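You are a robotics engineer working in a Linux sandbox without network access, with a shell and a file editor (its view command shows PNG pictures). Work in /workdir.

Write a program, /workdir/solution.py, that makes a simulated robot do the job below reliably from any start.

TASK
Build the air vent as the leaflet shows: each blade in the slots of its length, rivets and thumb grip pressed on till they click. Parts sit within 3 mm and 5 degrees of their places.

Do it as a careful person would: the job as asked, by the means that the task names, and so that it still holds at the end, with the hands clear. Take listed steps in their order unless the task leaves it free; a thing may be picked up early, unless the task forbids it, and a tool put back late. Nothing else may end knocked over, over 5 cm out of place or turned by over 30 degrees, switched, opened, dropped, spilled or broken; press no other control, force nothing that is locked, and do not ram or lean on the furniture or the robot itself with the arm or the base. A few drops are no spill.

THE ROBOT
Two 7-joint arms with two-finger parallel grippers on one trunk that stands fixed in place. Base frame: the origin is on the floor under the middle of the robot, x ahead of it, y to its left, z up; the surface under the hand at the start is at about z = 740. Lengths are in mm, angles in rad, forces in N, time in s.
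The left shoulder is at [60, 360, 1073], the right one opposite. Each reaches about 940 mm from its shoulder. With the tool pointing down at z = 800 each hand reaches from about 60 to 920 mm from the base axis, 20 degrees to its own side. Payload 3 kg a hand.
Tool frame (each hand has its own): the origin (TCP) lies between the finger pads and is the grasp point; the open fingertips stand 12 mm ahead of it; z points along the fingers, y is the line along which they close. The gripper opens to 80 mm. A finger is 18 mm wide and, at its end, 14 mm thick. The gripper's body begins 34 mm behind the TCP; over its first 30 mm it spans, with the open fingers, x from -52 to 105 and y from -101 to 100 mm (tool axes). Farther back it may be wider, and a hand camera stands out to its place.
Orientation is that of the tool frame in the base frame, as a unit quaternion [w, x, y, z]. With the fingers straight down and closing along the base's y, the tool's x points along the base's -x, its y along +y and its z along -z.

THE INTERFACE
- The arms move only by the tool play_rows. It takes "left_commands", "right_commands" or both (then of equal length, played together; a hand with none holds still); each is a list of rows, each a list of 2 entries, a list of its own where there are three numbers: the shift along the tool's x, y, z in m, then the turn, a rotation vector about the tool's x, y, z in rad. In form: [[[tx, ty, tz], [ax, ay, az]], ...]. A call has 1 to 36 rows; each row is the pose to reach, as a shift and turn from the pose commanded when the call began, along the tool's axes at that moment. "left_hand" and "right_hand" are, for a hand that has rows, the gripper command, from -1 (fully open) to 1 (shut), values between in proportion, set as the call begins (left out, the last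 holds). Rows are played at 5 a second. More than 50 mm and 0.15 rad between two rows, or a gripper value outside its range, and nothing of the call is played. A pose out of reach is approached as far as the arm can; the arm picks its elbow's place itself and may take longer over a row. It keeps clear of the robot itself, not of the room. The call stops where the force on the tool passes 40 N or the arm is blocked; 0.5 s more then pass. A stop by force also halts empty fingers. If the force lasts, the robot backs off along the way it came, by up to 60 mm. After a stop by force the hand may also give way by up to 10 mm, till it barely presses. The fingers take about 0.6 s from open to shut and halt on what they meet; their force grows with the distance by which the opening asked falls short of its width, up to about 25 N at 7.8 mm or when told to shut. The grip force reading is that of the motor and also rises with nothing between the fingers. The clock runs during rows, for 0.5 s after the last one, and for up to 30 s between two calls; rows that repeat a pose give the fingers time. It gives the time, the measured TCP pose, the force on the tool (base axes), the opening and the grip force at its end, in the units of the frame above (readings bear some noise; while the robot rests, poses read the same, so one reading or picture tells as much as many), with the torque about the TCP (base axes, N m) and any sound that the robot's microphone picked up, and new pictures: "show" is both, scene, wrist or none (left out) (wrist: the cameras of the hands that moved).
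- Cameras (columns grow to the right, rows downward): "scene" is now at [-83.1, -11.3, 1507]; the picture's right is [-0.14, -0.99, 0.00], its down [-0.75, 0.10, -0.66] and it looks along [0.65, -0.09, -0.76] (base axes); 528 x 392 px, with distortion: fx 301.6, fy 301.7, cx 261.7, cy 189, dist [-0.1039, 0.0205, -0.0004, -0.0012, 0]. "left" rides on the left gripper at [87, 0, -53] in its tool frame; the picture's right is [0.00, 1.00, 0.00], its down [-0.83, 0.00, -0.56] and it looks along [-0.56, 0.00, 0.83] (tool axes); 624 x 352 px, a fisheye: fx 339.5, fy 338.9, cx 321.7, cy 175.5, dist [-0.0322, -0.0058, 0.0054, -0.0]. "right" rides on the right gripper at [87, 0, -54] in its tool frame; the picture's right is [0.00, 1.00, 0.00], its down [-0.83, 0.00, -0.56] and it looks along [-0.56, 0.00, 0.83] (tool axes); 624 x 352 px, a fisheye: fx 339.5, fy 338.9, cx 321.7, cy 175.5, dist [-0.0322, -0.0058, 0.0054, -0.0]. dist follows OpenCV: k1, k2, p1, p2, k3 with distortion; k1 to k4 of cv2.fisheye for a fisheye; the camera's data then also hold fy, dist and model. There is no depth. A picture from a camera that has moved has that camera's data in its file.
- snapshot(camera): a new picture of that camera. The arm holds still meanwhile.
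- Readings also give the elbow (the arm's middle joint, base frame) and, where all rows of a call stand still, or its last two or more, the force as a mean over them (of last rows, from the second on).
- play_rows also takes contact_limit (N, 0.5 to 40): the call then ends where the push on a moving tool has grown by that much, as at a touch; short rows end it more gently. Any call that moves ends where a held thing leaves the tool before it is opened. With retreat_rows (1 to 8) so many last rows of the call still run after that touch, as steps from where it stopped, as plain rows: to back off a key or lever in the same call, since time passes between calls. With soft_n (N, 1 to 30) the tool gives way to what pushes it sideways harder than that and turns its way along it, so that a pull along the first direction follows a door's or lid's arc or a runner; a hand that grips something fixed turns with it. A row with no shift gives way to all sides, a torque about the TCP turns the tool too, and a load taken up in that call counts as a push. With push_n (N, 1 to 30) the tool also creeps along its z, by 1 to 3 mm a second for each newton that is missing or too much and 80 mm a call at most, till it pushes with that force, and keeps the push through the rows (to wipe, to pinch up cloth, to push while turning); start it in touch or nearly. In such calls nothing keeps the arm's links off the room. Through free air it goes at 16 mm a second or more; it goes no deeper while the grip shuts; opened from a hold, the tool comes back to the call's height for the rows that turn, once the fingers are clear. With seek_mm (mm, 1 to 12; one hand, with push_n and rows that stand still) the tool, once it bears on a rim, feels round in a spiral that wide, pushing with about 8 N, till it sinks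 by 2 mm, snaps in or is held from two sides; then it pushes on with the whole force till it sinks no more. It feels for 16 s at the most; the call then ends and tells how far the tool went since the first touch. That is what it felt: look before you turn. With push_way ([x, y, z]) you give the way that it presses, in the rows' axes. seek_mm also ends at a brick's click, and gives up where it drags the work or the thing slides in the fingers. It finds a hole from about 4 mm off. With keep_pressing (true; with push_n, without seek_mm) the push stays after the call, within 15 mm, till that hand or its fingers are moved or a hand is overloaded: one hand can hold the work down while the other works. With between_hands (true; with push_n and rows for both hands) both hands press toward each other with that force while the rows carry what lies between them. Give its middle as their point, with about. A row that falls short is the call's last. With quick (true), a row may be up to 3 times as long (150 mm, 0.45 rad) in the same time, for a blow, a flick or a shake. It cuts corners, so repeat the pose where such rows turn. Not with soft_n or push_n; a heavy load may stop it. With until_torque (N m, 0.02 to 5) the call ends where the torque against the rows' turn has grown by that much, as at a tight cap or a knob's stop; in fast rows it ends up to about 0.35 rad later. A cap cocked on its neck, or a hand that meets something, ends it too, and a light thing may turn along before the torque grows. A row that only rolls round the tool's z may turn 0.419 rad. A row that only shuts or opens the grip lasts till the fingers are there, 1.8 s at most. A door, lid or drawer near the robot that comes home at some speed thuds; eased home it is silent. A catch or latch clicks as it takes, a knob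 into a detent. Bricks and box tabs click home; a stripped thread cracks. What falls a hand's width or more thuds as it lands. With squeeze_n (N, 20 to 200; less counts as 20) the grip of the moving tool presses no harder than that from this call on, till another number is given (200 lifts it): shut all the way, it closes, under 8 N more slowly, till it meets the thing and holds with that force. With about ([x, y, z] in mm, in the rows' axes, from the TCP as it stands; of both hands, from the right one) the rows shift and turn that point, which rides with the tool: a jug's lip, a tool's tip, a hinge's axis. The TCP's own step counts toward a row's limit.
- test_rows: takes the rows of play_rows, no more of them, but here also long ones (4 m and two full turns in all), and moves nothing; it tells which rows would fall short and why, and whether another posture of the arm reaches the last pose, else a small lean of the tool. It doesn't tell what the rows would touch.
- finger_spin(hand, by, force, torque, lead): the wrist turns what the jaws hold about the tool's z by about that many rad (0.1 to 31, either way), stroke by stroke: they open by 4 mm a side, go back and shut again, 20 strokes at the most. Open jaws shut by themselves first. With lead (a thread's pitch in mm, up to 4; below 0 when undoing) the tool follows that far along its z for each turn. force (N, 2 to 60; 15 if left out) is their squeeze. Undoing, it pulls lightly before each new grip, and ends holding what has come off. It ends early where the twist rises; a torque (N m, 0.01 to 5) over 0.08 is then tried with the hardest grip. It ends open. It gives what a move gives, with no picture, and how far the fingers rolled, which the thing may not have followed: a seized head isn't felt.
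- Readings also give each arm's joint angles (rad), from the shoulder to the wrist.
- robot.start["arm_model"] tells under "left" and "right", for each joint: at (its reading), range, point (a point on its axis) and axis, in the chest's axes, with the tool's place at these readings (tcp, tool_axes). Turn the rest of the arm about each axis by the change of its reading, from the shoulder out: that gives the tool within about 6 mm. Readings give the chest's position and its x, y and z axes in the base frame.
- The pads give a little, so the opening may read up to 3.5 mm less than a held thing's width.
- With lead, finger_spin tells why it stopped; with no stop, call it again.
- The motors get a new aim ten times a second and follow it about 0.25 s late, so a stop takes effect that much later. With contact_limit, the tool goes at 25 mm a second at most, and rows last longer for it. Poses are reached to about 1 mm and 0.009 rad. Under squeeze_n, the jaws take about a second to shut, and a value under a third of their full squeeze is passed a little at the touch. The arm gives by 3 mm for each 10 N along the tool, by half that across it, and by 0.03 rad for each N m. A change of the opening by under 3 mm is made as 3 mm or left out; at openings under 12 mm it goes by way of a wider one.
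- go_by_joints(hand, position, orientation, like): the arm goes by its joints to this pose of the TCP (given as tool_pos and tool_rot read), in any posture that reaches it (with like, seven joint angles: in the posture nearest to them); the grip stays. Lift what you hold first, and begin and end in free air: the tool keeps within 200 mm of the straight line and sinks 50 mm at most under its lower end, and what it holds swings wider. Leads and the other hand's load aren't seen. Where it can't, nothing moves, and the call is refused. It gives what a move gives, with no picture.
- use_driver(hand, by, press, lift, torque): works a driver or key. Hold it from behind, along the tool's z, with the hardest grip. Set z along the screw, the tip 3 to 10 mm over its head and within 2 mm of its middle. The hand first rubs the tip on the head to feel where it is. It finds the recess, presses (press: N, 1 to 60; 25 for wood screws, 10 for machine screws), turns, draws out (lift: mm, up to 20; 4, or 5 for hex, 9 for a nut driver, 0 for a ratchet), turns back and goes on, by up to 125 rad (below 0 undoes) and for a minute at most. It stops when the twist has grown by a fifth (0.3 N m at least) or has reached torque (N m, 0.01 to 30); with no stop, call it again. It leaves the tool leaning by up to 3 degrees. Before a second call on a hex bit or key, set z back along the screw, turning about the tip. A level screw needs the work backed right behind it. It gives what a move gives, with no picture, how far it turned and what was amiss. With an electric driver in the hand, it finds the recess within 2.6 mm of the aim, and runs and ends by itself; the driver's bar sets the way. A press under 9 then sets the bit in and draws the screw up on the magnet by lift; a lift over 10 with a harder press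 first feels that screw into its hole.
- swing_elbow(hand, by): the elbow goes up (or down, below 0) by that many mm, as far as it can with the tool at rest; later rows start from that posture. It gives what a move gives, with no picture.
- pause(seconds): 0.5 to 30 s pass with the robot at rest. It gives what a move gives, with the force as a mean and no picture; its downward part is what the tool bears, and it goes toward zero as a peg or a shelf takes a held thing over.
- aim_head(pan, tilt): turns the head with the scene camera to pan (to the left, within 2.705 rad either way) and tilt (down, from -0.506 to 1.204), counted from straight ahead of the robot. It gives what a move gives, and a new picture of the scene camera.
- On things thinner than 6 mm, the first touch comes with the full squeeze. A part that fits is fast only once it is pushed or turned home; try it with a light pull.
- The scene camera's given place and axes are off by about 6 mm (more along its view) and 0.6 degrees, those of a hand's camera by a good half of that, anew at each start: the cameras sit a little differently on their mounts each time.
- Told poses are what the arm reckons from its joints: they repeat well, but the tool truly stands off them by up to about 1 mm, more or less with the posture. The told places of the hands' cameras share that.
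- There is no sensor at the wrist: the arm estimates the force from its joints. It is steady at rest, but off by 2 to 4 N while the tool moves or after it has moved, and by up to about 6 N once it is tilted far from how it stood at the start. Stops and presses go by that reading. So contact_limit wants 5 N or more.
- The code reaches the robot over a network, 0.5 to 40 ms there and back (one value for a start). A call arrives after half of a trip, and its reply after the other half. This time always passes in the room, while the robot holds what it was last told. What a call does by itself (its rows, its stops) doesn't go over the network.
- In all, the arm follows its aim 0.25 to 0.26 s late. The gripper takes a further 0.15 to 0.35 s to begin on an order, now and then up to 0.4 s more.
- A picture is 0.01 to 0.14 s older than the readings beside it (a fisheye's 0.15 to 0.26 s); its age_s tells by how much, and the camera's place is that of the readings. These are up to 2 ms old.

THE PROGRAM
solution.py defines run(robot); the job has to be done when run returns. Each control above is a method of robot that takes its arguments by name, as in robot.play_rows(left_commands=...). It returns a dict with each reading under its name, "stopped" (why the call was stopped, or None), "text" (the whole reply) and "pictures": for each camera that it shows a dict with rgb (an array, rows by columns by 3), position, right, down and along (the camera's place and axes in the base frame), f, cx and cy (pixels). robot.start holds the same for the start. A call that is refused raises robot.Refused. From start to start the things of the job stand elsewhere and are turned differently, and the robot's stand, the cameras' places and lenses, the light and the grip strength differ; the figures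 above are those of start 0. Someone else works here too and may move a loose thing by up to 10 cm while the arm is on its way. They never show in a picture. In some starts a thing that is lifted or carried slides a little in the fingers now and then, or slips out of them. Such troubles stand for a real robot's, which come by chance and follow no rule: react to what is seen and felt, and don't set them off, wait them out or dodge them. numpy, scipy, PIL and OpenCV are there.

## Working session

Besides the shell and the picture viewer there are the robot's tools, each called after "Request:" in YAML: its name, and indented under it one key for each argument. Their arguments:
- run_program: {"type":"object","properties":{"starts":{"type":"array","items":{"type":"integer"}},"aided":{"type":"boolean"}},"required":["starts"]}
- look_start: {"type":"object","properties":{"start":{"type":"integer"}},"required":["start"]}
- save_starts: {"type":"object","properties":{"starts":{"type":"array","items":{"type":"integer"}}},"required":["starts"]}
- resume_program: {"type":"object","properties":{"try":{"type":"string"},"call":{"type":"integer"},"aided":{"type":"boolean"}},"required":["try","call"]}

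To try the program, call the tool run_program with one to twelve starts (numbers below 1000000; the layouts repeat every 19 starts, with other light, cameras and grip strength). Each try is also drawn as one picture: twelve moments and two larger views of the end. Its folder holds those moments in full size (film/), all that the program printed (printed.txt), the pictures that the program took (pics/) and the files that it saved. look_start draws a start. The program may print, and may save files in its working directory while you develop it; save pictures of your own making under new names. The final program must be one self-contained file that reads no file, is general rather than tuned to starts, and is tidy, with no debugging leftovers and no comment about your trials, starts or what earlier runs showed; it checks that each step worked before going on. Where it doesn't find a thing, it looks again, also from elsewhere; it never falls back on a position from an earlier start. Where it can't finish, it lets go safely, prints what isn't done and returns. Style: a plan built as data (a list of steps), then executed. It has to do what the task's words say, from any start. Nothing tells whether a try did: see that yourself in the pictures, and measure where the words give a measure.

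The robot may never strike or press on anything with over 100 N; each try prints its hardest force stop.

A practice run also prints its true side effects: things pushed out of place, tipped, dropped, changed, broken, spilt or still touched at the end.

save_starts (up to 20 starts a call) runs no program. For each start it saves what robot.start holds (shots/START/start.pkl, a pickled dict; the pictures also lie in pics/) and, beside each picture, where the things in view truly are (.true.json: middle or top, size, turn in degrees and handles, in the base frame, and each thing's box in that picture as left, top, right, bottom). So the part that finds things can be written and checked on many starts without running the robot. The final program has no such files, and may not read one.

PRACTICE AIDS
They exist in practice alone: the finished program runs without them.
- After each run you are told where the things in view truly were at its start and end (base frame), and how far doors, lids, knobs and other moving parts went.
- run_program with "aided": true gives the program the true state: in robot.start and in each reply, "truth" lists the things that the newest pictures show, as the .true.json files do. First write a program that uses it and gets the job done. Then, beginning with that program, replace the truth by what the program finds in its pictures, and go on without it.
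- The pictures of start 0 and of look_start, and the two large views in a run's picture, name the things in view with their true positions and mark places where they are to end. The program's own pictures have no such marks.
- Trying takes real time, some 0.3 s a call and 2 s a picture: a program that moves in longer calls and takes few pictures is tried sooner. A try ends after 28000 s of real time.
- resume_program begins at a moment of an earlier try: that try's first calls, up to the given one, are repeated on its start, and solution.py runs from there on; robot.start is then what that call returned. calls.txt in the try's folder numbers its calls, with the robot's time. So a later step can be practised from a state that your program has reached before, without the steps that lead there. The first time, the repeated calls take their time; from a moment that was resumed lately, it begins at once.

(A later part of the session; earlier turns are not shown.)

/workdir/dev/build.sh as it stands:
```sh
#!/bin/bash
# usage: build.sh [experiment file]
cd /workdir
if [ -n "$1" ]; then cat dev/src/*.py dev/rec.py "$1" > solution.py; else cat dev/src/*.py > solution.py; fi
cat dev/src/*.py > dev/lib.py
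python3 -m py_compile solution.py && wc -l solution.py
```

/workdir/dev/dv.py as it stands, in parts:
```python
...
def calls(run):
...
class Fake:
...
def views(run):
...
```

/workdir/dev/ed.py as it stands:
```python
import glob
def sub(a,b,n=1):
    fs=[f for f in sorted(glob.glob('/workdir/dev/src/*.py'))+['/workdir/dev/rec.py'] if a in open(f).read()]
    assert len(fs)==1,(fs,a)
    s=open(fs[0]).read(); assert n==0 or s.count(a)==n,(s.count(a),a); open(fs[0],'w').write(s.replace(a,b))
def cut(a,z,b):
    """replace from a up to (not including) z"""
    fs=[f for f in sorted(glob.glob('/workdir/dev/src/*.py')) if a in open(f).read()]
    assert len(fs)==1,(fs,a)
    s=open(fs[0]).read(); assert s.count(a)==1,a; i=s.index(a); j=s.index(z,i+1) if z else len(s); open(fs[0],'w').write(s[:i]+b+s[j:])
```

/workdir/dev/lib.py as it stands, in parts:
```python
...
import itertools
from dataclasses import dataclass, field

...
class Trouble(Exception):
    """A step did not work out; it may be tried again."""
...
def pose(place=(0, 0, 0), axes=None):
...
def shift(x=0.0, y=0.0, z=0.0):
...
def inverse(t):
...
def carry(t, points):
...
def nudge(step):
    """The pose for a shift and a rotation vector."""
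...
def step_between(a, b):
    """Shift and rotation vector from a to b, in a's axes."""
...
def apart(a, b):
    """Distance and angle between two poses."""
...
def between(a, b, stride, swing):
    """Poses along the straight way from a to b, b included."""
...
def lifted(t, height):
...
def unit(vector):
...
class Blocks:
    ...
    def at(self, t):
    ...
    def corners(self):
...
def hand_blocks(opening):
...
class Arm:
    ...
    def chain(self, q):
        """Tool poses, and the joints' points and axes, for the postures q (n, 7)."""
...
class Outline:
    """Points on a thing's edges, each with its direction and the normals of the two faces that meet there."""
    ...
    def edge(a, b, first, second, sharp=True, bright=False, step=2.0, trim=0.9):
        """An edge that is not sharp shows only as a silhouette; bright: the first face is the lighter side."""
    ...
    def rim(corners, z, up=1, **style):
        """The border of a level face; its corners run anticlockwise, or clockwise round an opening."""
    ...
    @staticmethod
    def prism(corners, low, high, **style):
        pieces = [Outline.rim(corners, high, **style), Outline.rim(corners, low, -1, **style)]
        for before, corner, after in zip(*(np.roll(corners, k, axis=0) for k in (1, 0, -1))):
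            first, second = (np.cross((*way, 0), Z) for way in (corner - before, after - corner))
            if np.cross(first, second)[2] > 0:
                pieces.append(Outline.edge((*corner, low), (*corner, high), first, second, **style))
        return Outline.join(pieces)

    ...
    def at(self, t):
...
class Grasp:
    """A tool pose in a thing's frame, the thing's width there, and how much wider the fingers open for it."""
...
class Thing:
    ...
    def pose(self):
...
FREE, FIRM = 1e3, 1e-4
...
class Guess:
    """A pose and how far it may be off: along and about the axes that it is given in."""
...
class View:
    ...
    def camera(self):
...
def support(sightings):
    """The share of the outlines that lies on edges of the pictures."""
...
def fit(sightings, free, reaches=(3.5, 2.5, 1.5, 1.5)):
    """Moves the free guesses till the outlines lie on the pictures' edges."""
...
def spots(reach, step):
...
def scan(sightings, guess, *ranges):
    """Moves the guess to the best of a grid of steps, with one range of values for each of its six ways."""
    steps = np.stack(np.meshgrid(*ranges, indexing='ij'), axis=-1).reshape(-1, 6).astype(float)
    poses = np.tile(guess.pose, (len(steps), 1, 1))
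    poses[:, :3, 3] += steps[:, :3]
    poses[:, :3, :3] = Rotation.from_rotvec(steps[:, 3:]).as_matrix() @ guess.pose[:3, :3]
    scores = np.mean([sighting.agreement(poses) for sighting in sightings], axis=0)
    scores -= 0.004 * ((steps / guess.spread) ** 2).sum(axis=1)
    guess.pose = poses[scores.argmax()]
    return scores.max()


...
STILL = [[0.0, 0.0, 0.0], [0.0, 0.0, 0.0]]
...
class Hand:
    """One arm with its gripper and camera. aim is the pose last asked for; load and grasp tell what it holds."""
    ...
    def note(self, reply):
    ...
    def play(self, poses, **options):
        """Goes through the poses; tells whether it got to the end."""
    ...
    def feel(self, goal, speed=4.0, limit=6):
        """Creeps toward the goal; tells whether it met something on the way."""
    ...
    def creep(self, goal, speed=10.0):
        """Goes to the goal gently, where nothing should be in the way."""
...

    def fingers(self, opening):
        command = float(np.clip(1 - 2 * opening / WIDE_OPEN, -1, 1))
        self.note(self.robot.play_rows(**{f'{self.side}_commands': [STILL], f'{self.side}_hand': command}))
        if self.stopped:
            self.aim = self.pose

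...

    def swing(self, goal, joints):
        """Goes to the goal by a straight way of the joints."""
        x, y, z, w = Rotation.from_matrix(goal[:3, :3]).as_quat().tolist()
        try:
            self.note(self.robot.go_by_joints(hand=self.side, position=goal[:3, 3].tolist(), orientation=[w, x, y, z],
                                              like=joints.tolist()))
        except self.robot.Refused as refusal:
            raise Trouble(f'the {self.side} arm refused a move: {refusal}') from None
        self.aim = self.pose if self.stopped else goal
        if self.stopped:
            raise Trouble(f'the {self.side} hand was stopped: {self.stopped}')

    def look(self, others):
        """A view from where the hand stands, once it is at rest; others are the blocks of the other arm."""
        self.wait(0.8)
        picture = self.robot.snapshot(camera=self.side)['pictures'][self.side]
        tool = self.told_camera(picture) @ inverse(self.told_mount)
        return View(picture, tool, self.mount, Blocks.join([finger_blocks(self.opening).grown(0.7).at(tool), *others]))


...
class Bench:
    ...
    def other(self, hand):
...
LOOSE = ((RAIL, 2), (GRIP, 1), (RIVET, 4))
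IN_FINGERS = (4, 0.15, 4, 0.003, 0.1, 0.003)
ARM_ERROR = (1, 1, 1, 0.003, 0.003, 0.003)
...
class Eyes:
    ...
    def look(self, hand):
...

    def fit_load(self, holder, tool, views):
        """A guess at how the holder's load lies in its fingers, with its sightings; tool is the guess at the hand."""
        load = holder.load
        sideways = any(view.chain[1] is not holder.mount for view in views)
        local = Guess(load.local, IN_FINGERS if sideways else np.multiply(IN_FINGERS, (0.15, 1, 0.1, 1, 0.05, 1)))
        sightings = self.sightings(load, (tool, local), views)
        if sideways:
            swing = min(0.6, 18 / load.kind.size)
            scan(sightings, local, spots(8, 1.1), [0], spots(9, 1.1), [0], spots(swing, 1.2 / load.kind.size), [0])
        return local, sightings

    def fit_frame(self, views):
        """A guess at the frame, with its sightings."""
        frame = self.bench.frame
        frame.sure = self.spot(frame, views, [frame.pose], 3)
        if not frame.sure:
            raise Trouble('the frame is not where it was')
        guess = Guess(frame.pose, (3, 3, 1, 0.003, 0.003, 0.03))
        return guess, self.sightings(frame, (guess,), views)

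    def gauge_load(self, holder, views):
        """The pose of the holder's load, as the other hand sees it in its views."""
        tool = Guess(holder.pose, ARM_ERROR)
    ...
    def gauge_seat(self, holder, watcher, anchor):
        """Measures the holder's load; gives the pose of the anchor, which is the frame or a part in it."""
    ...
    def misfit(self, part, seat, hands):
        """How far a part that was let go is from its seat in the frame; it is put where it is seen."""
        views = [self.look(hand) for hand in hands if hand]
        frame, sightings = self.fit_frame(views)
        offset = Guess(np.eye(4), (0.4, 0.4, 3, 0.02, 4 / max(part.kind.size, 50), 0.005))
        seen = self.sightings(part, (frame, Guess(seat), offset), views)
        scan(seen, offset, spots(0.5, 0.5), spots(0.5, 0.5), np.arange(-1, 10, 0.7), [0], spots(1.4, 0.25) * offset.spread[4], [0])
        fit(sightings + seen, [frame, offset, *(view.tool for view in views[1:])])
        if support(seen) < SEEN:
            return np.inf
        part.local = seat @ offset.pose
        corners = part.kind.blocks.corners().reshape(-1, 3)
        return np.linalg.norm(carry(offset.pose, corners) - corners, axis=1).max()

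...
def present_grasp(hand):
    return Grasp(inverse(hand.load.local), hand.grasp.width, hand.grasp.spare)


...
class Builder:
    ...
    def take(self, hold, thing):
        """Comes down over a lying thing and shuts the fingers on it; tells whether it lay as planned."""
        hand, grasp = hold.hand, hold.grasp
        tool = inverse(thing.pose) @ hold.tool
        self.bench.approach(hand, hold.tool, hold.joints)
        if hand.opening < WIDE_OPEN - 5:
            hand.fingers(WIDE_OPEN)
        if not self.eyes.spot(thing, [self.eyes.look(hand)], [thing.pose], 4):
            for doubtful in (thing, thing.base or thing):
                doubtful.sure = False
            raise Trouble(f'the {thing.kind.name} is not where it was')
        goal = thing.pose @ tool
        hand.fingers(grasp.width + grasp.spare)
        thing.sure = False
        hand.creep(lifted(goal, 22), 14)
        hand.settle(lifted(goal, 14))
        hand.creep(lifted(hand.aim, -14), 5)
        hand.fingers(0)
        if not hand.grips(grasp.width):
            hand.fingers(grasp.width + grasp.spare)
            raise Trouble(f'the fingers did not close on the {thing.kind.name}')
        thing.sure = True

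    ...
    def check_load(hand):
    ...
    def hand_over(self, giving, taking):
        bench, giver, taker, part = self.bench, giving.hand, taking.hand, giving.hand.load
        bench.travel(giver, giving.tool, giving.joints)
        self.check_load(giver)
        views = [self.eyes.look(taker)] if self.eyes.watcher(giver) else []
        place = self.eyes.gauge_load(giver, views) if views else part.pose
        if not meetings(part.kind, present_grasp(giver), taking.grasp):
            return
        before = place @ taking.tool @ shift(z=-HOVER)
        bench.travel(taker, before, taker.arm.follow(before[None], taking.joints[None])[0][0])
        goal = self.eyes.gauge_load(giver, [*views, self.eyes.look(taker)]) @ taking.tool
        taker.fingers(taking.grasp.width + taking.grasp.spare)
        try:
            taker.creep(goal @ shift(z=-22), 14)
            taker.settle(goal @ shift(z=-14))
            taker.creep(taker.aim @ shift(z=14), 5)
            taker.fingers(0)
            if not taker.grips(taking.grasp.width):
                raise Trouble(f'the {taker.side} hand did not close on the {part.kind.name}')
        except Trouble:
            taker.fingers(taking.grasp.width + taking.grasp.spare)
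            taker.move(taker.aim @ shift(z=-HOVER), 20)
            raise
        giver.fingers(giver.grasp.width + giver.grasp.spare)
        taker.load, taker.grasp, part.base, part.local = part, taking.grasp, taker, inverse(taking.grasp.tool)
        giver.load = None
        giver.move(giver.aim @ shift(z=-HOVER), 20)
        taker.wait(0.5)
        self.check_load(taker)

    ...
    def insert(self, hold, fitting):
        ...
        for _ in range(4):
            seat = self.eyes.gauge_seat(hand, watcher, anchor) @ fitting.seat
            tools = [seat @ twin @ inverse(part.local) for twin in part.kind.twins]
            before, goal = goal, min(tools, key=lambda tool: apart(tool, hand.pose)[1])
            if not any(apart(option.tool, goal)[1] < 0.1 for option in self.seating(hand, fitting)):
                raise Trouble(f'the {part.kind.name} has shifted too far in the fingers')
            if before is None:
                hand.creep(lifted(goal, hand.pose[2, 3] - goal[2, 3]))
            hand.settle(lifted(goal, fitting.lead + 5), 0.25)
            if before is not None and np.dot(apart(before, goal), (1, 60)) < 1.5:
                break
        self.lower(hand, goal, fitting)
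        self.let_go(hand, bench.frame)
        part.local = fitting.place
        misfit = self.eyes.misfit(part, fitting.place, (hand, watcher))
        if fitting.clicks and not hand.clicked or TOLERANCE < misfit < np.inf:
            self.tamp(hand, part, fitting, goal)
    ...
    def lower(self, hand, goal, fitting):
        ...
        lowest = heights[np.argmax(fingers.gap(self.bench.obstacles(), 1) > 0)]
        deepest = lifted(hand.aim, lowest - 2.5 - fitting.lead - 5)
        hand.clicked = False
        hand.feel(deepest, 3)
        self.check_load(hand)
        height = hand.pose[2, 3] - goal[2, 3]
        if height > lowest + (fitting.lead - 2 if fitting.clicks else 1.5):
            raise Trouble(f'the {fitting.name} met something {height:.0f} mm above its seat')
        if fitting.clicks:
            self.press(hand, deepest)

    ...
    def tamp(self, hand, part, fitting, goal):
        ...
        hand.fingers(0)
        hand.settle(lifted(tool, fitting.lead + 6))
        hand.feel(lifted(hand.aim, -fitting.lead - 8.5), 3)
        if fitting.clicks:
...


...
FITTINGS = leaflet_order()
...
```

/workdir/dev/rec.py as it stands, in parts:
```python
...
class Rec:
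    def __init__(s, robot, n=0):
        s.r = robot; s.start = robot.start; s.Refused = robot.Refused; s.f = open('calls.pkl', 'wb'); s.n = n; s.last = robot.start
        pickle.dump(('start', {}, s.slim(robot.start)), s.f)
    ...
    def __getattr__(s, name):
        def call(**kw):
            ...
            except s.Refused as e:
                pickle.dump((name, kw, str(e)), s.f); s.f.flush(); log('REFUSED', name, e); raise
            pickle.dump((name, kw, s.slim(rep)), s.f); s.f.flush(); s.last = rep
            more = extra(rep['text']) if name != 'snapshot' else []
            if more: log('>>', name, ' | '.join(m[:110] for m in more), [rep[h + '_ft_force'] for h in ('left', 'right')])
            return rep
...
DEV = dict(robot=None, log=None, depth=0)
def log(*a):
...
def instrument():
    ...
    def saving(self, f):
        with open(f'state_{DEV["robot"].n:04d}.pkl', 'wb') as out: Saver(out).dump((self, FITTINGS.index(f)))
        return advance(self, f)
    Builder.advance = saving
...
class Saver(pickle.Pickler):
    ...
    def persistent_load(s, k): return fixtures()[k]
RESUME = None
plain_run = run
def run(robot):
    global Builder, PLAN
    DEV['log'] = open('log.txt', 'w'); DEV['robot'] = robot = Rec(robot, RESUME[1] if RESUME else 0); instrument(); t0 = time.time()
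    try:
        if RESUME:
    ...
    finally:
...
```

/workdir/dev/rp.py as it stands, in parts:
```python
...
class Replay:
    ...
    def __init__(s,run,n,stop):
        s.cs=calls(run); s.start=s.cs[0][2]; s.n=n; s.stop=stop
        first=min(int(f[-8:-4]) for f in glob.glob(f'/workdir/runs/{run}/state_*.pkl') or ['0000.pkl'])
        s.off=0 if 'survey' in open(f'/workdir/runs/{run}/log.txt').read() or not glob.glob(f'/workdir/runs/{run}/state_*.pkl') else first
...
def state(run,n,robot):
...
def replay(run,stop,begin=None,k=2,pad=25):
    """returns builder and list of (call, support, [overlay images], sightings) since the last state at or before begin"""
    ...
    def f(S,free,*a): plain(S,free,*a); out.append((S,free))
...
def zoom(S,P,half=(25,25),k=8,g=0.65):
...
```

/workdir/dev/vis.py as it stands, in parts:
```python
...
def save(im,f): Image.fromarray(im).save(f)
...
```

```bash
cd /workdir && cat > dev/c15.py <<'E'
from rp import *
cs=calls('012_start4'); h=Hand(Fake(cs[0][2]),'right')
def path(a,b):
    s=np.linspace(0,1,41); q=np.array(a)+s[:,None]*(np.array(b)-a); T=h.arm.chain(q)[0]; P=T[:,:3,3]
    u=unit(P[-1]-P[0]); d=P-P[0]; off=np.linalg.norm(d-(d@u)[:,None]*u,axis=1)
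    low=[hand_blocks(4).at(t).corners()[...,2].min() for t in T]
    print('min z',P[:,2].min(),'ends',P[[0,-1],2],'bulge',off.max(),'lowest body',min(low),'max tilt',np.arccos(-T[:,2,2]).max())
path([0.295,0.75,0.15,1.709,-0.157,0.695,0.841],cs[479][1]['like'])
path([0.27,0.5,0.21,2.,-0.16,0.66,0.29],cs[479][1]['like'])
print(h.arm.low,h.arm.high)
print(cs[478][2]['text'])
E
python3 dev/c15.py; sed -n 470,482p runs/012_start4/calls.txt | cut -c1-300; grep -c REFUSED runs/*/log.txt
```

```text
min z 798.6557256830968 ends [798.76 805.  ] bulge 50.52550339131574 lowest body 766.600287387222 max tilt 0.7882012558800872
min z 805.0000000000022 ends [850.28 805.  ] bulge 32.837439014544806 lowest body 766.600287387222 max tilt 0.7853981633791147
[-2.86 -1.73 -2.86  0.1  -2.86 -0.58 -3.65] [2.86 1.73 2.86 3.04 2.86 3.12 2.08]
time_s: 702.9
left_tool_pos: [430.2, 359.8, 1220.1]
left_tool_rot: [0.0, -0.001, 1.0, 0.0]
left_ft_force: [-0.5, -0.3, -1.0]
left_torque: [-0.1, -0.1, -0.09]
left_width: 80.0
left_gripper_force: 0.0
left_joint angles: [-0.246, -0.604, 0.182, 2.255, 0.103, 1.484, -0.103]
left_elbow: [-45.0, 318.0, 1378.9]
right_tool_pos: [668.2, -78.8, 798.9]
right_tool_rot: [-0.001, 0.157, 0.988, 0.001]
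right_ft_force: [-0.3, -0.4, -2.3]
right_torque: [0.05, 0.22, -0.21]
right_width: 3.5
right_gripper_force: 44.1
right_joint angles: [0.295, 0.75, 0.15, 1.709, -0.157, 0.695, 0.841]
right_elbow: [320.0, -268.1, 1249.0]
right joints allow a turn about the tool's z of: [1.745, -4.887]
chest position: [-0.1, -0.1, 1073.1]
chest axes: [[1.0, 0.0, 0.0], [0.0, 1.0, 0.0], [0.0, 0.0, 1.0]]
head pan, tilt: [0.162, 0.939]
470 690.4 s play_rows
471 692.7 s play_rows
472 694.0 s play_rows
473 694.8 s play_rows
474 695.5 s play_rows
475 696.2 s play_rows
476 699.5 s play_rows
477 700.4 s play_rows
478 702.9 s play_rows
479 704.6 s pause
480 705.6 s pause
481 707.3 s pause
482 708.3 s pause
runs/011_start4/log.txt:0
runs/012_start1/log.txt:0
runs/012_start4/log.txt:5
runs/013_start4/log.txt:0
```

```bash
cd /workdir && cat > dev/c15.py <<'E'
from rp import *
out=[]
for run in sorted(os.listdir('runs')):
    if not os.path.exists(f'runs/{run}/calls.pkl'): continue
    try: cs=calls(run)
    except Exception as e: print(run,e); continue
    last=cs[0][2]
    for i,(n,kw,rep) in enumerate(cs):
        if n=='go_by_joints' and 'like' in kw:
            s=kw['hand']; d=np.array(kw['like'])-last[f'{s}_joint angles']
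            out.append((np.abs(d).max(),run,i,d.round(2),last[f'{s}_width'],last[f'{s}_tool_pos'][2],kw['position'][2],isinstance(rep,str), None if isinstance(rep,str) else round(rep['time_s']-last['time_s'],1)))
        if isinstance(rep,dict) and 'left_width' in rep: last=rep
out.sort(key=lambda o:-o[0])
print(len(out))
for o in out[:22]: print(o[1:])
print()
for o in [o for o in out if o[4]<30][:14]: print(o[1:])
E
python3 dev/c15.py
```

```text
377
('012_start4', 49, array([-0.04, -0.06,  0.08,  0.24, -0.53, -0.55, -4.22]), 80.0, 885.4, 885.6938193737212, False, 6.6)
('012_start4', 482, array([ 0.2 , -0.41,  0.14,  0.77,  2.2 , -0.18, -3.63]), 3.5, 798.8, 805.0, True, None)
('012_start4', 485, array([ 0.2 , -0.41,  0.14,  0.77,  2.2 , -0.18, -3.63]), 3.5, 798.8, 805.0, True, None)
('012_start4', 488, array([ 0.2 , -0.41,  0.14,  0.77,  2.2 , -0.18, -3.63]), 3.5, 798.8, 805.0, True, None)
('012_start4', 491, array([ 0.2 , -0.41,  0.14,  0.77,  2.2 , -0.18, -3.63]), 3.5, 798.8, 805.0, True, None)
('012_start4', 479, array([ 0.2 , -0.41,  0.14,  0.77,  2.2 , -0.18, -3.63]), 3.5, 798.9, 805.0, True, None)
('011_start4', 285, array([-0.08,  0.13,  0.05, -0.21, -0.08, -0.25, -3.54]), 80.0, 969.5, 1015.6033953122858, False, 5.5)
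('011_start4', 234, array([-0.08,  0.13,  0.04, -0.21, -0.08, -0.25, -3.53]), 80.0, 969.4, 1015.6033953122858, False, 5.4)
('011_start4', 239, array([ 0.09, -0.13, -0.05,  0.2 ,  0.09,  0.26,  3.53]), 80.0, 1015.5, 969.5354031583062, False, 6.1)
('011_start4', 295, array([-0.08,  0.13,  0.04, -0.21, -0.09, -0.26, -3.53]), 80.0, 969.3, 1015.6033953122858, False, 5.4)
('011_start4', 244, array([-0.07,  0.13,  0.03, -0.2 , -0.08, -0.26, -3.53]), 80.0, 970.1, 1015.6033953122858, False, 5.4)
('011_start4', 290, array([ 0.08, -0.13, -0.05,  0.2 ,  0.09,  0.26,  3.52]), 80.0, 1015.4, 969.5354031583062, False, 6.1)
('010_start4', 52, array([ 0.26, -0.06, -0.03,  0.1 ,  0.03, -0.04,  3.34]), 80.0, 847.3, 847.0946062116998, False, 5.3)
('013_start4', 17, array([-0.24,  0.16, -0.07, -0.49, -2.21,  0.15,  3.08]), 80.0, 804.7, 850.0, False, 4.9)
('013_start4', 7, array([ 0.23, -0.16,  0.08,  0.49,  2.2 , -0.15, -3.08]), 80.0, 849.9, 805.0, False, 4.8)
('013_start4', 8, array([-0.24,  0.17, -0.07, -0.49, -2.21,  0.15,  3.07]), 80.0, 805.2, 850.0, False, 4.9)
('011_start4', 302, array([-0.07, -0.41,  0.05,  0.34, -0.17, -0.46, -3.04]), 80.0, 973.8, 1175.23450997582, False, 5.5)
('011_start4', 251, array([-0.05, -0.12,  0.04,  0.13, -0.24, -0.53, -3.  ]), 80.0, 973.5, 1075.23450997582, False, 5.0)
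('013_start4', 6, array([-0.22,  0.26, -0.1 , -0.53, -2.14,  0.16,  2.97]), 80.0, 834.8, 850.0, False, 4.7)
('013_start4', 10, array([-0.12,  0.09, -0.1 , -0.37, -2.02,  0.17,  2.97]), 80.0, 805.0, 850.0, False, 4.7)
('013_start4', 5, array([ 0.22, -0.26,  0.1 ,  0.53,  2.14, -0.16, -2.96]), 80.0, 849.9, 835.0, False, 4.7)
('013_start4', 9, array([ 0.12, -0.09,  0.1 ,  0.37,  2.01, -0.17, -2.96]), 80.0, 849.5, 805.0, False, 4.7)

('012_start4', 482, array([ 0.2 , -0.41,  0.14,  0.77,  2.2 , -0.18, -3.63]), 3.5, 798.8, 805.0, True, None)
('012_start4', 485, array([ 0.2 , -0.41,  0.14,  0.77,  2.2 , -0.18, -3.63]), 3.5, 798.8, 805.0, True, None)
('012_start4', 488, array([ 0.2 , -0.41,  0.14,  0.77,  2.2 , -0.18, -3.63]), 3.5, 798.8, 805.0, True, None)
('012_start4', 491, array([ 0.2 , -0.41,  0.14,  0.77,  2.2 , -0.18, -3.63]), 3.5, 798.8, 805.0, True, None)
('012_start4', 479, array([ 0.2 , -0.41,  0.14,  0.77,  2.2 , -0.18, -3.63]), 3.5, 798.9, 805.0, True, None)
('010_start4', 74, array([ 0.54, -0.13,  0.04, -0.1 ,  0.08,  0.22,  2.28]), 2.5, 821.5, 900.0, False, 3.8)
('010_start4', 108, array([ 0.32, -0.05, -0.24,  0.03, -0.18, -0.  ,  1.83]), 7.1, 824.9, 837.3171525705112, False, 3.2)
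('010_start4', 114, array([-0.32,  0.17,  0.33, -0.34,  0.2 ,  0.5 , -1.8 ]), 7.1, 815.9, 810.9773615282159, False, 3.2)
('011_start4', 61, array([ 0.66,  0.12, -0.01, -0.2 , -0.03,  0.08,  1.79]), 2.5, 818.0, 813.0999999999999, False, 3.3)
('012_start4', 64, array([ 0.66,  0.12, -0.  , -0.19, -0.03,  0.07,  1.78]), 2.3, 818.7, 813.0999999999999, False, 3.4)
('011_start4', 152, array([ 0.68,  0.25, -0.06, -0.42, -0.02,  0.19,  1.74]), 2.5, 818.6, 813.0999999999999, False, 3.2)
('012_start4', 142, array([ 0.67,  0.25, -0.05, -0.42, -0.03,  0.17,  1.73]), 2.5, 818.1, 813.0999999999999, False, 3.1)
('011_start4', 100, array([ 0.58, -0.01, -0.02,  0.04,  0.  , -0.03,  1.68]), 2.3, 818.4, 813.0999999999999, False, 3.1)
('012_start4', 102, array([ 0.56, -0.01, -0.01,  0.04, -0.  , -0.03,  1.68]), 2.5, 817.5, 813.0999999999999, False, 3.1)
```

```bash
cd /workdir && cat > dev/c14.py <<'E'
from rp import *
rows=[]
def settle(self, goal, within=0.3):
    self.creep(goal); seq=[step_between(goal,self.pose)]
    for _ in range(3):
        miss = step_between(self.pose, goal)
        if max(np.linalg.norm(miss[:3]), 60 * np.linalg.norm(miss[3:])) < within: break
        self.creep(self.aim @ nudge(0.7 * miss)); seq.append(step_between(goal,self.pose))
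    rows.append(np.array((seq+[seq[-1]]*3)[:4]))
Hand.settle=settle
import io,contextlib
for run in ('012_start1','012_start4'):
    s=io.StringIO()
    ns=sorted(int(f[-8:-4]) for f in glob.glob(f'/workdir/runs/{run}/state_*.pkl'))
    with contextlib.redirect_stdout(s): replay(run,478,ns[0],k=1)
R=np.array(rows)*[1,1,1,1e3,1e3,1e3]; print(len(R)); print('rms',np.sqrt((R**2).mean(0))); print('mean',R.mean(0)); print('max',abs(R).max(0))
E
python3 dev/c14.py
```

```text
56
rms [[0.3  0.26 0.37 2.59 2.73 2.49]
 [0.33 0.31 0.34 2.97 2.69 3.08]
 [0.43 0.34 0.34 3.   3.14 3.03]
 [0.37 0.38 0.35 3.09 2.84 2.87]]
mean [[-0.04 -0.06  0.05  0.07 -0.45  0.45]
 [-0.05 -0.07  0.03  0.03  0.78  0.07]
 [ 0.06  0.1   0.01  0.42  0.21 -0.35]
 [-0.03  0.02  0.08 -0.25 -0.25  0.78]]
max [[0.75 0.9  1.9  5.93 5.68 5.19]
 [1.   0.83 1.1  6.08 7.11 6.1 ]
 [0.98 0.98 0.9  6.37 7.24 7.58]
 [0.95 0.92 0.97 6.88 8.07 7.01]]
```

```bash
cd /workdir && cat > /tmp/e.py <<'E'
import sys; sys.path.insert(0,'/workdir/dev')
from ed import *
# settle out
cut('    def settle(self, goal, within=0.3):','    def fingers(self','''    def seek(self, force, width):
        """Feels round for the way in, then pushes down with that force."""
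        down = -self.pose[2, :3]
        self.note(self.robot.play_rows(**{f'{self.side}_commands': [STILL]}, push_n=force, seek_mm=width,
                                       push_way=down.tolist()))
        self.aim = self.pose

''')
sub('''        hand.creep(lifted(goal, 22), 14)
        hand.settle(lifted(goal, 14))
        hand.creep(lifted(hand.aim, -14), 5)
''','''        hand.creep(lifted(goal, 17), 14)
        hand.creep(goal, 5)
''')
sub('''            taker.creep(goal @ shift(z=-22), 14)
            taker.settle(goal @ shift(z=-14))
            taker.creep(taker.aim @ shift(z=14), 5)
''','''            taker.creep(goal @ shift(z=-17), 14)
            taker.creep(goal, 5)
''')
sub('hand.settle(lifted(goal, fitting.lead + 5), 0.25)','hand.creep(lifted(goal, fitting.lead + 5))')
sub('hand.settle(lifted(tool, fitting.lead + 6))','hand.creep(lifted(tool, fitting.lead + 6))')
cut('    def swing(self, goal, joints):','    def look(self, others)','''    def swing(self, goal, joints):
        """Goes to the goal by a straight way of the joints; where the arm refuses that, it is led along it by rows."""
        x, y, z, w = Rotation.from_matrix(goal[:3, :3]).as_quat().tolist()
        try:
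            self.note(self.robot.go_by_joints(hand=self.side, position=goal[:3, 3].tolist(), orientation=[w, x, y, z],
                                              like=joints.tolist()))
            self.aim = self.pose if self.stopped else goal
        except self.robot.Refused:
            postures = np.linspace(self.joints, joints, int(np.abs(joints - self.joints).max() / 0.06) + 2)
            stops = [self.aim, *self.arm.chain(postures)[0][1:-1], goal]
            self.play([step for a, b in itertools.pairwise(stops) for step in between(a, b, 25, 0.12)])
        if self.aim is not goal and apart(self.aim, goal)[0] > 0.1:
            raise Trouble(f'the {self.side} hand was stopped: {self.stopped or "out of reach"}')

''')
sub("if self.aim is not goal and apart(self.aim, goal)[0] > 0.1:","if not np.allclose(self.aim, goal, atol=1e-3):")
sub('''    scores -= 0.004 * ((steps / guess.spread) ** 2).sum(axis=1)
    guess.pose = poses[scores.argmax()]
    return scores.max()
''','''    scores -= 0.004 * ((steps / (np.abs(steps).max(axis=0) + FIRM)) ** 2).sum(axis=1)
    guess.pose = poses[scores.argmax()]
    return scores.max()


def search(sightings, guess, *ranges):
    """Fits the guess where it is, unless a scan of the ranges finds a place that the pictures bear out far better."""
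    start = guess.pose
    scan(sightings, guess, *ranges)
    guess.prior = found = guess.pose
    fit(sightings, [guess])
    there, guess.prior, guess.pose = support(sightings), start, start
    fit(sightings, [guess])
    if there > support(sightings) + 0.12:
        guess.prior = guess.pose = found
        fit(sightings, [guess])
        guess.prior = guess.pose
''')
sub('''pieces.append(Outline.edge((*corner, low), (*corner, high), first, second, **style))''',
    '''pieces.append(Outline.edge((*corner, low), (*corner, high), first, second, step=min(step, (high - low) / 8)))''')
sub('''    def prism(corners, low, high, **style):
        pieces = [Outline.rim(corners, high, **style), Outline.rim(corners, low, -1, **style)]''','''    def prism(corners, low, high, step=2.0):
        pieces = [Outline.rim(corners, high, step=step), Outline.rim(corners, low, -1, step=step)]''')
sub('IN_FINGERS = (4, 0.15, 4, 0.003, 0.1, 0.003)','IN_FINGERS = (1.5, 0.15, 0.7, 0.003, 0.7, 0.003)')
cut('    def fit_load(self, holder, tool, views):','    def fit_frame(','''    def fit_load(self, holder, tool, views):
        """A guess at how the holder's load lies in its fingers, with its sightings; tool is the guess at the hand."""
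        load, size = holder.load, holder.load.kind.size
        local = Guess(load.local, np.divide(IN_FINGERS, (1, 1, 1, 1, size, 1)))
        sightings = self.sightings(load, (tool, local), views)
        if any(view.chain[1] is not holder.mount for view in views):
            search(sightings, local, spots(8, 1.1), [0], spots(9, 1.1), [0], spots(min(0.6, 18 / size), 1.2 / size), [0])
        return local, sightings

''')
sub('''        guess = Guess(frame.pose, (3, 3, 1, 0.003, 0.003, 0.03))
        return guess, self.sightings(frame, (guess,), views)
''','''        guess = Guess(frame.pose, (3, 3, 1, 0.003, 0.003, 0.03))
        sightings = self.sightings(frame, (guess,), views)
        fit(sightings, [guess, *(view.tool for view in views[1:])], (2.5, 1.5))
        return guess, sightings
''')
sub('''        offset = Guess(np.eye(4), (0.4, 0.4, 3, 0.02, 4 / max(part.kind.size, 50), 0.005))
        seen = self.sightings(part, (frame, Guess(seat), offset), views)
        scan(seen, offset, spots(0.5, 0.5), spots(0.5, 0.5), np.arange(-1, 10, 0.7), [0], spots(1.4, 0.25) * offset.spread[4], [0])
        fit(sightings + seen, [frame, offset, *(view.tool for view in views[1:])])
''','''        lever = max(part.kind.size, 50)
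        offset = Guess(np.eye(4), (0.4, 0.4, 0.5, 0.02, 0.4 / lever, 0.005))
        seen = self.sightings(part, (frame, Guess(seat), offset), views)
        search(seen, offset, spots(0.5, 0.5), spots(0.5, 0.5), np.arange(0, 10, 0.7), [0], spots(6, 1) / lever, [0])
''')
sub('''        views = [self.look(hand) for hand in hands if hand]
        frame, sightings = self.fit_frame(views)
        lever''','''        views = [self.look(hand) for hand in hands if hand]
        frame, _ = self.fit_frame(views)
        lever''')
sub('''        deepest = lifted(hand.aim, lowest - 2.5 - fitting.lead - 5)
        hand.clicked = False
        hand.feel(deepest, 3)
        self.check_load(hand)
        height = hand.pose[2, 3] - goal[2, 3]
        if height > lowest + (fitting.lead - 2 if fitting.clicks else 1.5):
            raise Trouble(f'the {fitting.name} met something {height:.0f} mm above its seat')
''','''        deepest, highest = lifted(goal, lowest - 2.5), lowest + (fitting.lead - 2 if fitting.clicks else 1.5)
        hand.clicked = False
        hand.feel(deepest, 3)
        if hand.pose[2, 3] - goal[2, 3] > highest:
            hand.seek(8, 2.5)
        self.check_load(hand)
        height = hand.pose[2, 3] - goal[2, 3]
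        if height > highest:
            raise Trouble(f'the {fitting.name} met something {height:.0f} mm above its seat')
''')
# dev wrapper: automatic resume
sub('''        with open(f'state_{DEV["robot"].n:04d}.pkl', 'wb') as out: Saver(out).dump((self, FITTINGS.index(f)))
''','''        r = DEV['robot']
        with open(f'state_{r.n:04d}.pkl', 'wb') as out: Saver(out).dump((self, FITTINGS.index(f)))
        with open('states.txt', 'a') as out: print(r.n, r.n - r.refused, mark(r.read), file=out)
''')
sub('''s.n = n; s.last = robot.start''','''s.n = n; s.last = s.read = robot.start; s.refused = 0''')
sub('''log('REFUSED', name, e); raise''','''log('REFUSED', name, e); s.refused += 1; raise''')
sub('''s.f.flush(); s.last = rep
''','''s.f.flush(); s.last = rep
            if 'left_width' in rep: s.read = rep
''')
sub('''RESUME = None
''','''def mark(rep): return str([rep.get(k) for k in ('left_tool_pos', 'right_tool_pos', 'left_joint angles', 'right_joint angles')]).replace(' ', '')
def find_state(start):
    import glob
    if start.get('time_s', 1) == 0: return None
    hits = [(f.split('/')[-2], int(l.split()[0]), int(l.split()[1])) for f in sorted(glob.glob('/workdir/runs/*/states.txt')) for l in open(f) if l.split()[2] == mark(start)]
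    return hits[0]
''')
sub('''    DEV['log'] = open('log.txt', 'w'); DEV['robot'] = robot = Rec(robot, RESUME[1] if RESUME else 0); instrument(); t0 = time.time()
''','''    RESUME = find_state(robot.start)
    DEV['log'] = open('log.txt', 'w'); DEV['robot'] = robot = Rec(robot, RESUME[2] if RESUME else 0); instrument(); t0 = time.time()
    log('BEGIN', RESUME)
''')
E
python3 /tmp/e.py && cat > /tmp/s.py <<'E'
import sys; sys.path.insert(0,'/workdir/dev')
from rp import *
def mark(rep): return str([rep.get(k) for k in ('left_tool_pos', 'right_tool_pos', 'left_joint angles', 'right_joint angles')]).replace(' ', '')
for run in ('012_start1','012_start4'):
    cs=calls(run)
    with open(f'runs/{run}/states.txt','w') as out:
        for n in sorted(int(f[-8:-4]) for f in glob.glob(f'runs/{run}/state_*.pkl')):
            if n<=478: print(n,n,mark(cs[n][2]),file=out)
E
python3 /tmp/s.py; tail -4 runs/012_start4/states.txt; dev/build.sh dev/e0.py
cat > dev/c16.py <<'E'
from rp import *
# re-measure with the present library on recorded pictures
def regauge(run,n0,snaps):
    r=Replay(run,n0,10**6); b,i=state(run,n0,r); h=[h for h in b.bench.hands if h.load][0]; w=b.bench.other(h)
    for n in snaps:
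        r.n=n-4
        for x in b.bench.hands: x.note(r.cs[n-3][2])
        f=b.eyes.gauge_seat(h,w,b.bench.frame)
        print(n,(np.r_[(h.load.local-inverse(h.grasp.tool))[:3,3],1e3*Rotation.from_matrix(h.load.local[:3,:3]@h.grasp.tool[:3,:3]).as_rotvec()]).round(1),f[:3,3])
regauge('012_start1',60,[66,75])
regauge('012_start1',109,[116,125,136,145,159,168,182,191])
regauge('012_start1',213,[220,229,243,250,262,271,285,291,305,314])
E
python3 dev/c16.py
```

```text
433 433 [[344.0,-99.2,802.1],[429.9,-360.1,1220.0],[0.672,0.482,0.314,2.232,-0.323,0.471,-0.782],[-0.244,-0.604,0.18,2.257,0.101,1.484,-0.103]]
458 458 [None,None,None,None]
466 466 [None,None,None,None]
478 478 [[430.2,359.8,1220.1],[668.2,-78.8,798.9],[-0.246,-0.604,0.182,2.255,0.103,1.484,-0.103],[0.295,0.75,0.15,1.709,-0.157,0.695,0.841]]
2070 solution.py
66 [ 0.3 -0.1 -1.   1.4 -0.8  0.7] [494.94  14.72 753.84]
75 [ 0.3 -0.1 -0.7  3.1  0.3  1. ] [494.69  14.84 754.02]
116 [-0.6 -0.1 -0.2  1.2  3.2  1. ] [494.81  14.74 754.13]
125 [-0.7 -0.1  0.2  1.3  8.9 -0.2] [495.06  14.68 754.17]
136 [-0.7 -0.1 -0.1  2.2  4.6  1.2] [494.82  14.69 753.9 ]
145 [-0.6 -0.2 -0.   2.8  8.   1.7] [495.19  14.83 754.34]
159 [-0.6 -0.3 -0.1  3.7  6.4  3.2] [495.01  14.72 753.86]
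168 [-0.7 -0.3  0.3  3.5  8.8  3.3] [495.1   14.86 754.19]
182 [-0.5 -0.4  0.1  4.   8.   4.8] [495.03  14.68 753.98]
191 [-0.6 -0.4  0.1  4.9 10.2  4.5] [495.17  14.74 754.02]
220 [-0.2  0.1  0.2  0.7  1.5 -1.2] [495.47  16.13 754.09]
229 [-0.3 -0.   0.2  0.  -1.2  0.2] [495.62  16.04 753.68]
243 [-0.1  0.1  0.2  0.4  4.2 -0.7] [495.53  16.29 753.9 ]
250 [-0.2 -0.   0.2  0.2  0.4  0.1] [495.37  16.02 753.91]
262 [-0.2 -0.1  0.  -0.1  0.   0.9] [495.5   16.28 754.12]
271 [-0.2 -0.2  0.1  0.1  4.6  3.2] [495.65  16.1  753.76]
285 [-0.1 -0.2  0.3  0.   5.1  3.3] [495.38  16.28 754.01]
291 [-0.2 -0.3  0.4 -0.4  6.2  4.8] [495.48  16.17 753.83]
305 [ 0.4 -0.3  0.6 -0.3  8.1  4.7] [495.41  16.2  754.08]
314 [ 0.2 -0.3  0.8 -0.4  4.3  4.5] [495.41  16.03 754.19]
```

```bash
cd /workdir && cat > /tmp/e.py <<'E'
import sys; sys.path.insert(0,'/workdir/dev')
from ed import *
sub("if 'left_width' in rep: s.read = rep","if 'left_width' in rep: s.read = rep; s.readn = s.n - s.refused")
sub("s.refused = 0","s.refused = 0; s.readn = n")
sub("print(r.n, r.n - r.refused, mark(r.read), file=out)","print(r.n, r.readn, mark(r.read), file=out)")
sub('''        local = Guess(load.local, np.divide(IN_FINGERS, (1, 1, 1, 1, size, 1)))
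''','''        local = Guess(inverse(holder.grasp.tool), np.divide(IN_FINGERS, (1, 1, 1, 1, size, 1)))
''')
sub('''[0], spots(min(0.6, 18 / size), 1.2 / size), [0])
''','''[0], spots(min(0.6, 18 / size), 1.2 / size), [0])
            holder.grasp = replace(holder.grasp, tool=inverse(local.prior))
''')
sub('from dataclasses import dataclass, field','from dataclasses import dataclass, field, replace')
sub('''    return Grasp(inverse(hand.load.local), hand.grasp.width, hand.grasp.spare)''','''    return replace(hand.grasp, tool=inverse(hand.load.local), cost=0.0)''')
E
python3 /tmp/e.py; sed -i 's/if n<=478: print(n,n,mark(cs\[n\]\[2\]),file=out)/m=n-(cs[n][0]=="snapshot")\n            if n<=478: print(n,m,mark(cs[m][2]),file=out)/' /tmp/s.py; python3 /tmp/s.py; tail -3 runs/012_start4/states.txt | cut -c1-60; dev/build.sh dev/e0.py
cat > dev/c16.py <<'E'
from rp import *
ims=[]
def regauge(run,n0,snaps,show=()):
    r=Replay(run,n0,10**6); b,i=state(run,n0,r); h=[h for h in b.bench.hands if h.load][0]; w=b.bench.other(h)
    for n in snaps:
        r.n=n-4
        for x in b.bench.hands: x.note(r.cs[n-3][2])
        out=[]; plain=lib.fit
        def f(S,free,*a): plain(S,free,*a); out.append((S,free))
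        lib.fit=f
        fr=b.eyes.gauge_seat(h,w,b.bench.frame); lib.fit=plain
        S,free=out[-1]; own=[s for s in S if s.view is S[0].view]; wat=[s for s in S if s.view is not S[0].view]
        print(n,(np.r_[(h.load.local-inverse(h.grasp.tool))[:3,3],1e3*Rotation.from_matrix(h.load.local[:3,:3]@h.grasp.tool[:3,:3]).as_rotvec()]).round(1),fr[:3,3],free[-1].offset()*[1,1,1,1e3,1e3,1e3])
        if n in show:
            L=h.load.kind.size; P=sorted(carry(h.load.pose,[[L-5,0,3],[5-L,0,3]]),key=lambda p:np.linalg.norm(p-own[0].view.camera[:3,3]))
            ims.append(np.vstack([zoom(own,P[0],(20,45)),zoom(wat,P[0],(20,18)),zoom(wat,P[1],(20,18))]))
regauge('012_start1',60,[66,75],[75])
regauge('012_start1',109,[116,125,136,145,159,168,182,191],[116,145])
regauge('012_start1',213,[220,229,243,250,262,271,285,291,305,314],[220,250])
save(np.hstack(ims),'pics/a0.png')
E
python3 dev/c16.py
```

```text
458 457 [[506.1,156.7,819.4],[596.3,60.7,899.9],[0.087,0.333
466 465 [[430.2,359.9,1220.1],[702.6,-75.8,832.8],[-0.246,-0
478 478 [[430.2,359.8,1220.1],[668.2,-78.8,798.9],[-0.246,-0
2071 solution.py
66 [ 0.3 -0.1 -1.   1.4 -0.8  0.7] [494.94  14.72 753.84] [ 0.61  0.55  0.38  0.36  1.12 -0.07]
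75 [ 0.3 -0.1 -0.7  1.9 -0.1  0.3] [494.69  14.84 753.99] [0.54 0.72 0.48 0.27 1.11 0.52]
116 [-0.6 -0.1 -0.2  1.2  3.2  1. ] [494.81  14.74 754.13] [ 0.66  0.48  0.58  1.21  1.03 -0.67]
125 [-0.3 -0.   0.3 -0.1  6.6 -0.8] [495.06  14.67 754.17] [ 0.83  0.41  0.62  0.96  0.66 -0.69]
136 [-0.7 -0.1 -0.1  0.9  3.9  0.6] [494.82  14.69 753.9 ] [ 0.59  0.39  0.46  0.98  1.33 -0.82]
145 [-0.3 -0.   0.   0.6  4.9 -0.1] [495.19  14.82 754.34] [ 0.93  0.55  0.77  1.18  0.54 -0.63]
159 [-0.7 -0.1 -0.2  1.1  4.8  0.8] [495.01  14.71 753.85] [ 0.73  0.44  0.38  0.66  1.05 -0.62]
168 [-0.5 -0.1  0.3 -0.1  5.1  0.4] [495.09  14.84 754.2 ] [ 0.87  0.54  0.64  1.31  0.96 -0.81]
182 [-0.6 -0.1 -0.1  0.7  5.4  0.7] [495.03  14.67 753.98] [ 0.72  0.4   0.52  0.79  1.19 -0.89]
191 [-0.3 -0.   0.1  0.7  2.9 -0.5] [495.17  14.75 754.02] [ 0.8   0.42  0.56  0.84  0.62 -0.32]
220 [-0.2  0.1  0.2  0.7  1.5 -1.2] [495.47  16.13 754.09] [ 0.68  0.44  0.41  1.9   1.19 -1.42]
229 [-0.3 -0.1  0.3 -0.7 -0.3  1.9] [495.62  16.04 753.68] [ 0.93  0.54  0.06  0.6   1.3  -1.46]
243 [-0.1  0.1  0.2  0.4  4.2 -1. ] [495.53  16.3  753.9 ] [ 0.64  0.56  0.35  1.62  1.29 -1.21]
250 [ 0.3 -0.1  0.3 -0.2 -0.1  0.8] [495.37  16.02 753.91] [ 0.79  0.53  0.45  0.85  0.89 -1.  ]
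262 [-0.2 -0.   0.  -0.2  0.5  0.7] [495.5   16.28 754.12] [ 0.79  0.63  0.64  2.32  0.72 -0.84]
271 [-0.2 -0.1  0.1  0.3  3.4  1.8] [495.65  16.09 753.77] [ 0.98  0.63  0.37  0.58  0.62 -0.72]
285 [-0.2  0.1  0.2  0.2  2.1 -1.2] [495.39  16.27 754.02] [ 0.61  0.6   0.64  2.    0.94 -0.73]
291 [ 0.2 -0.1  0.4 -0.2  0.6  0.5] [495.48  16.17 753.83] [ 0.83  0.7   0.4   1.04  0.85 -1.06]
305 [-0.1  0.1  0.2  0.2  4.6 -1.6] [495.42  16.22 754.07] [ 0.59  0.6   0.37  1.57  1.41 -0.99]
314 [ 0.2 -0.1  0.6 -0.6  0.5 -0.2] [495.42  16.04 754.19] [ 0.77  0.65  0.35  0.93  1.17 -1.13]
```

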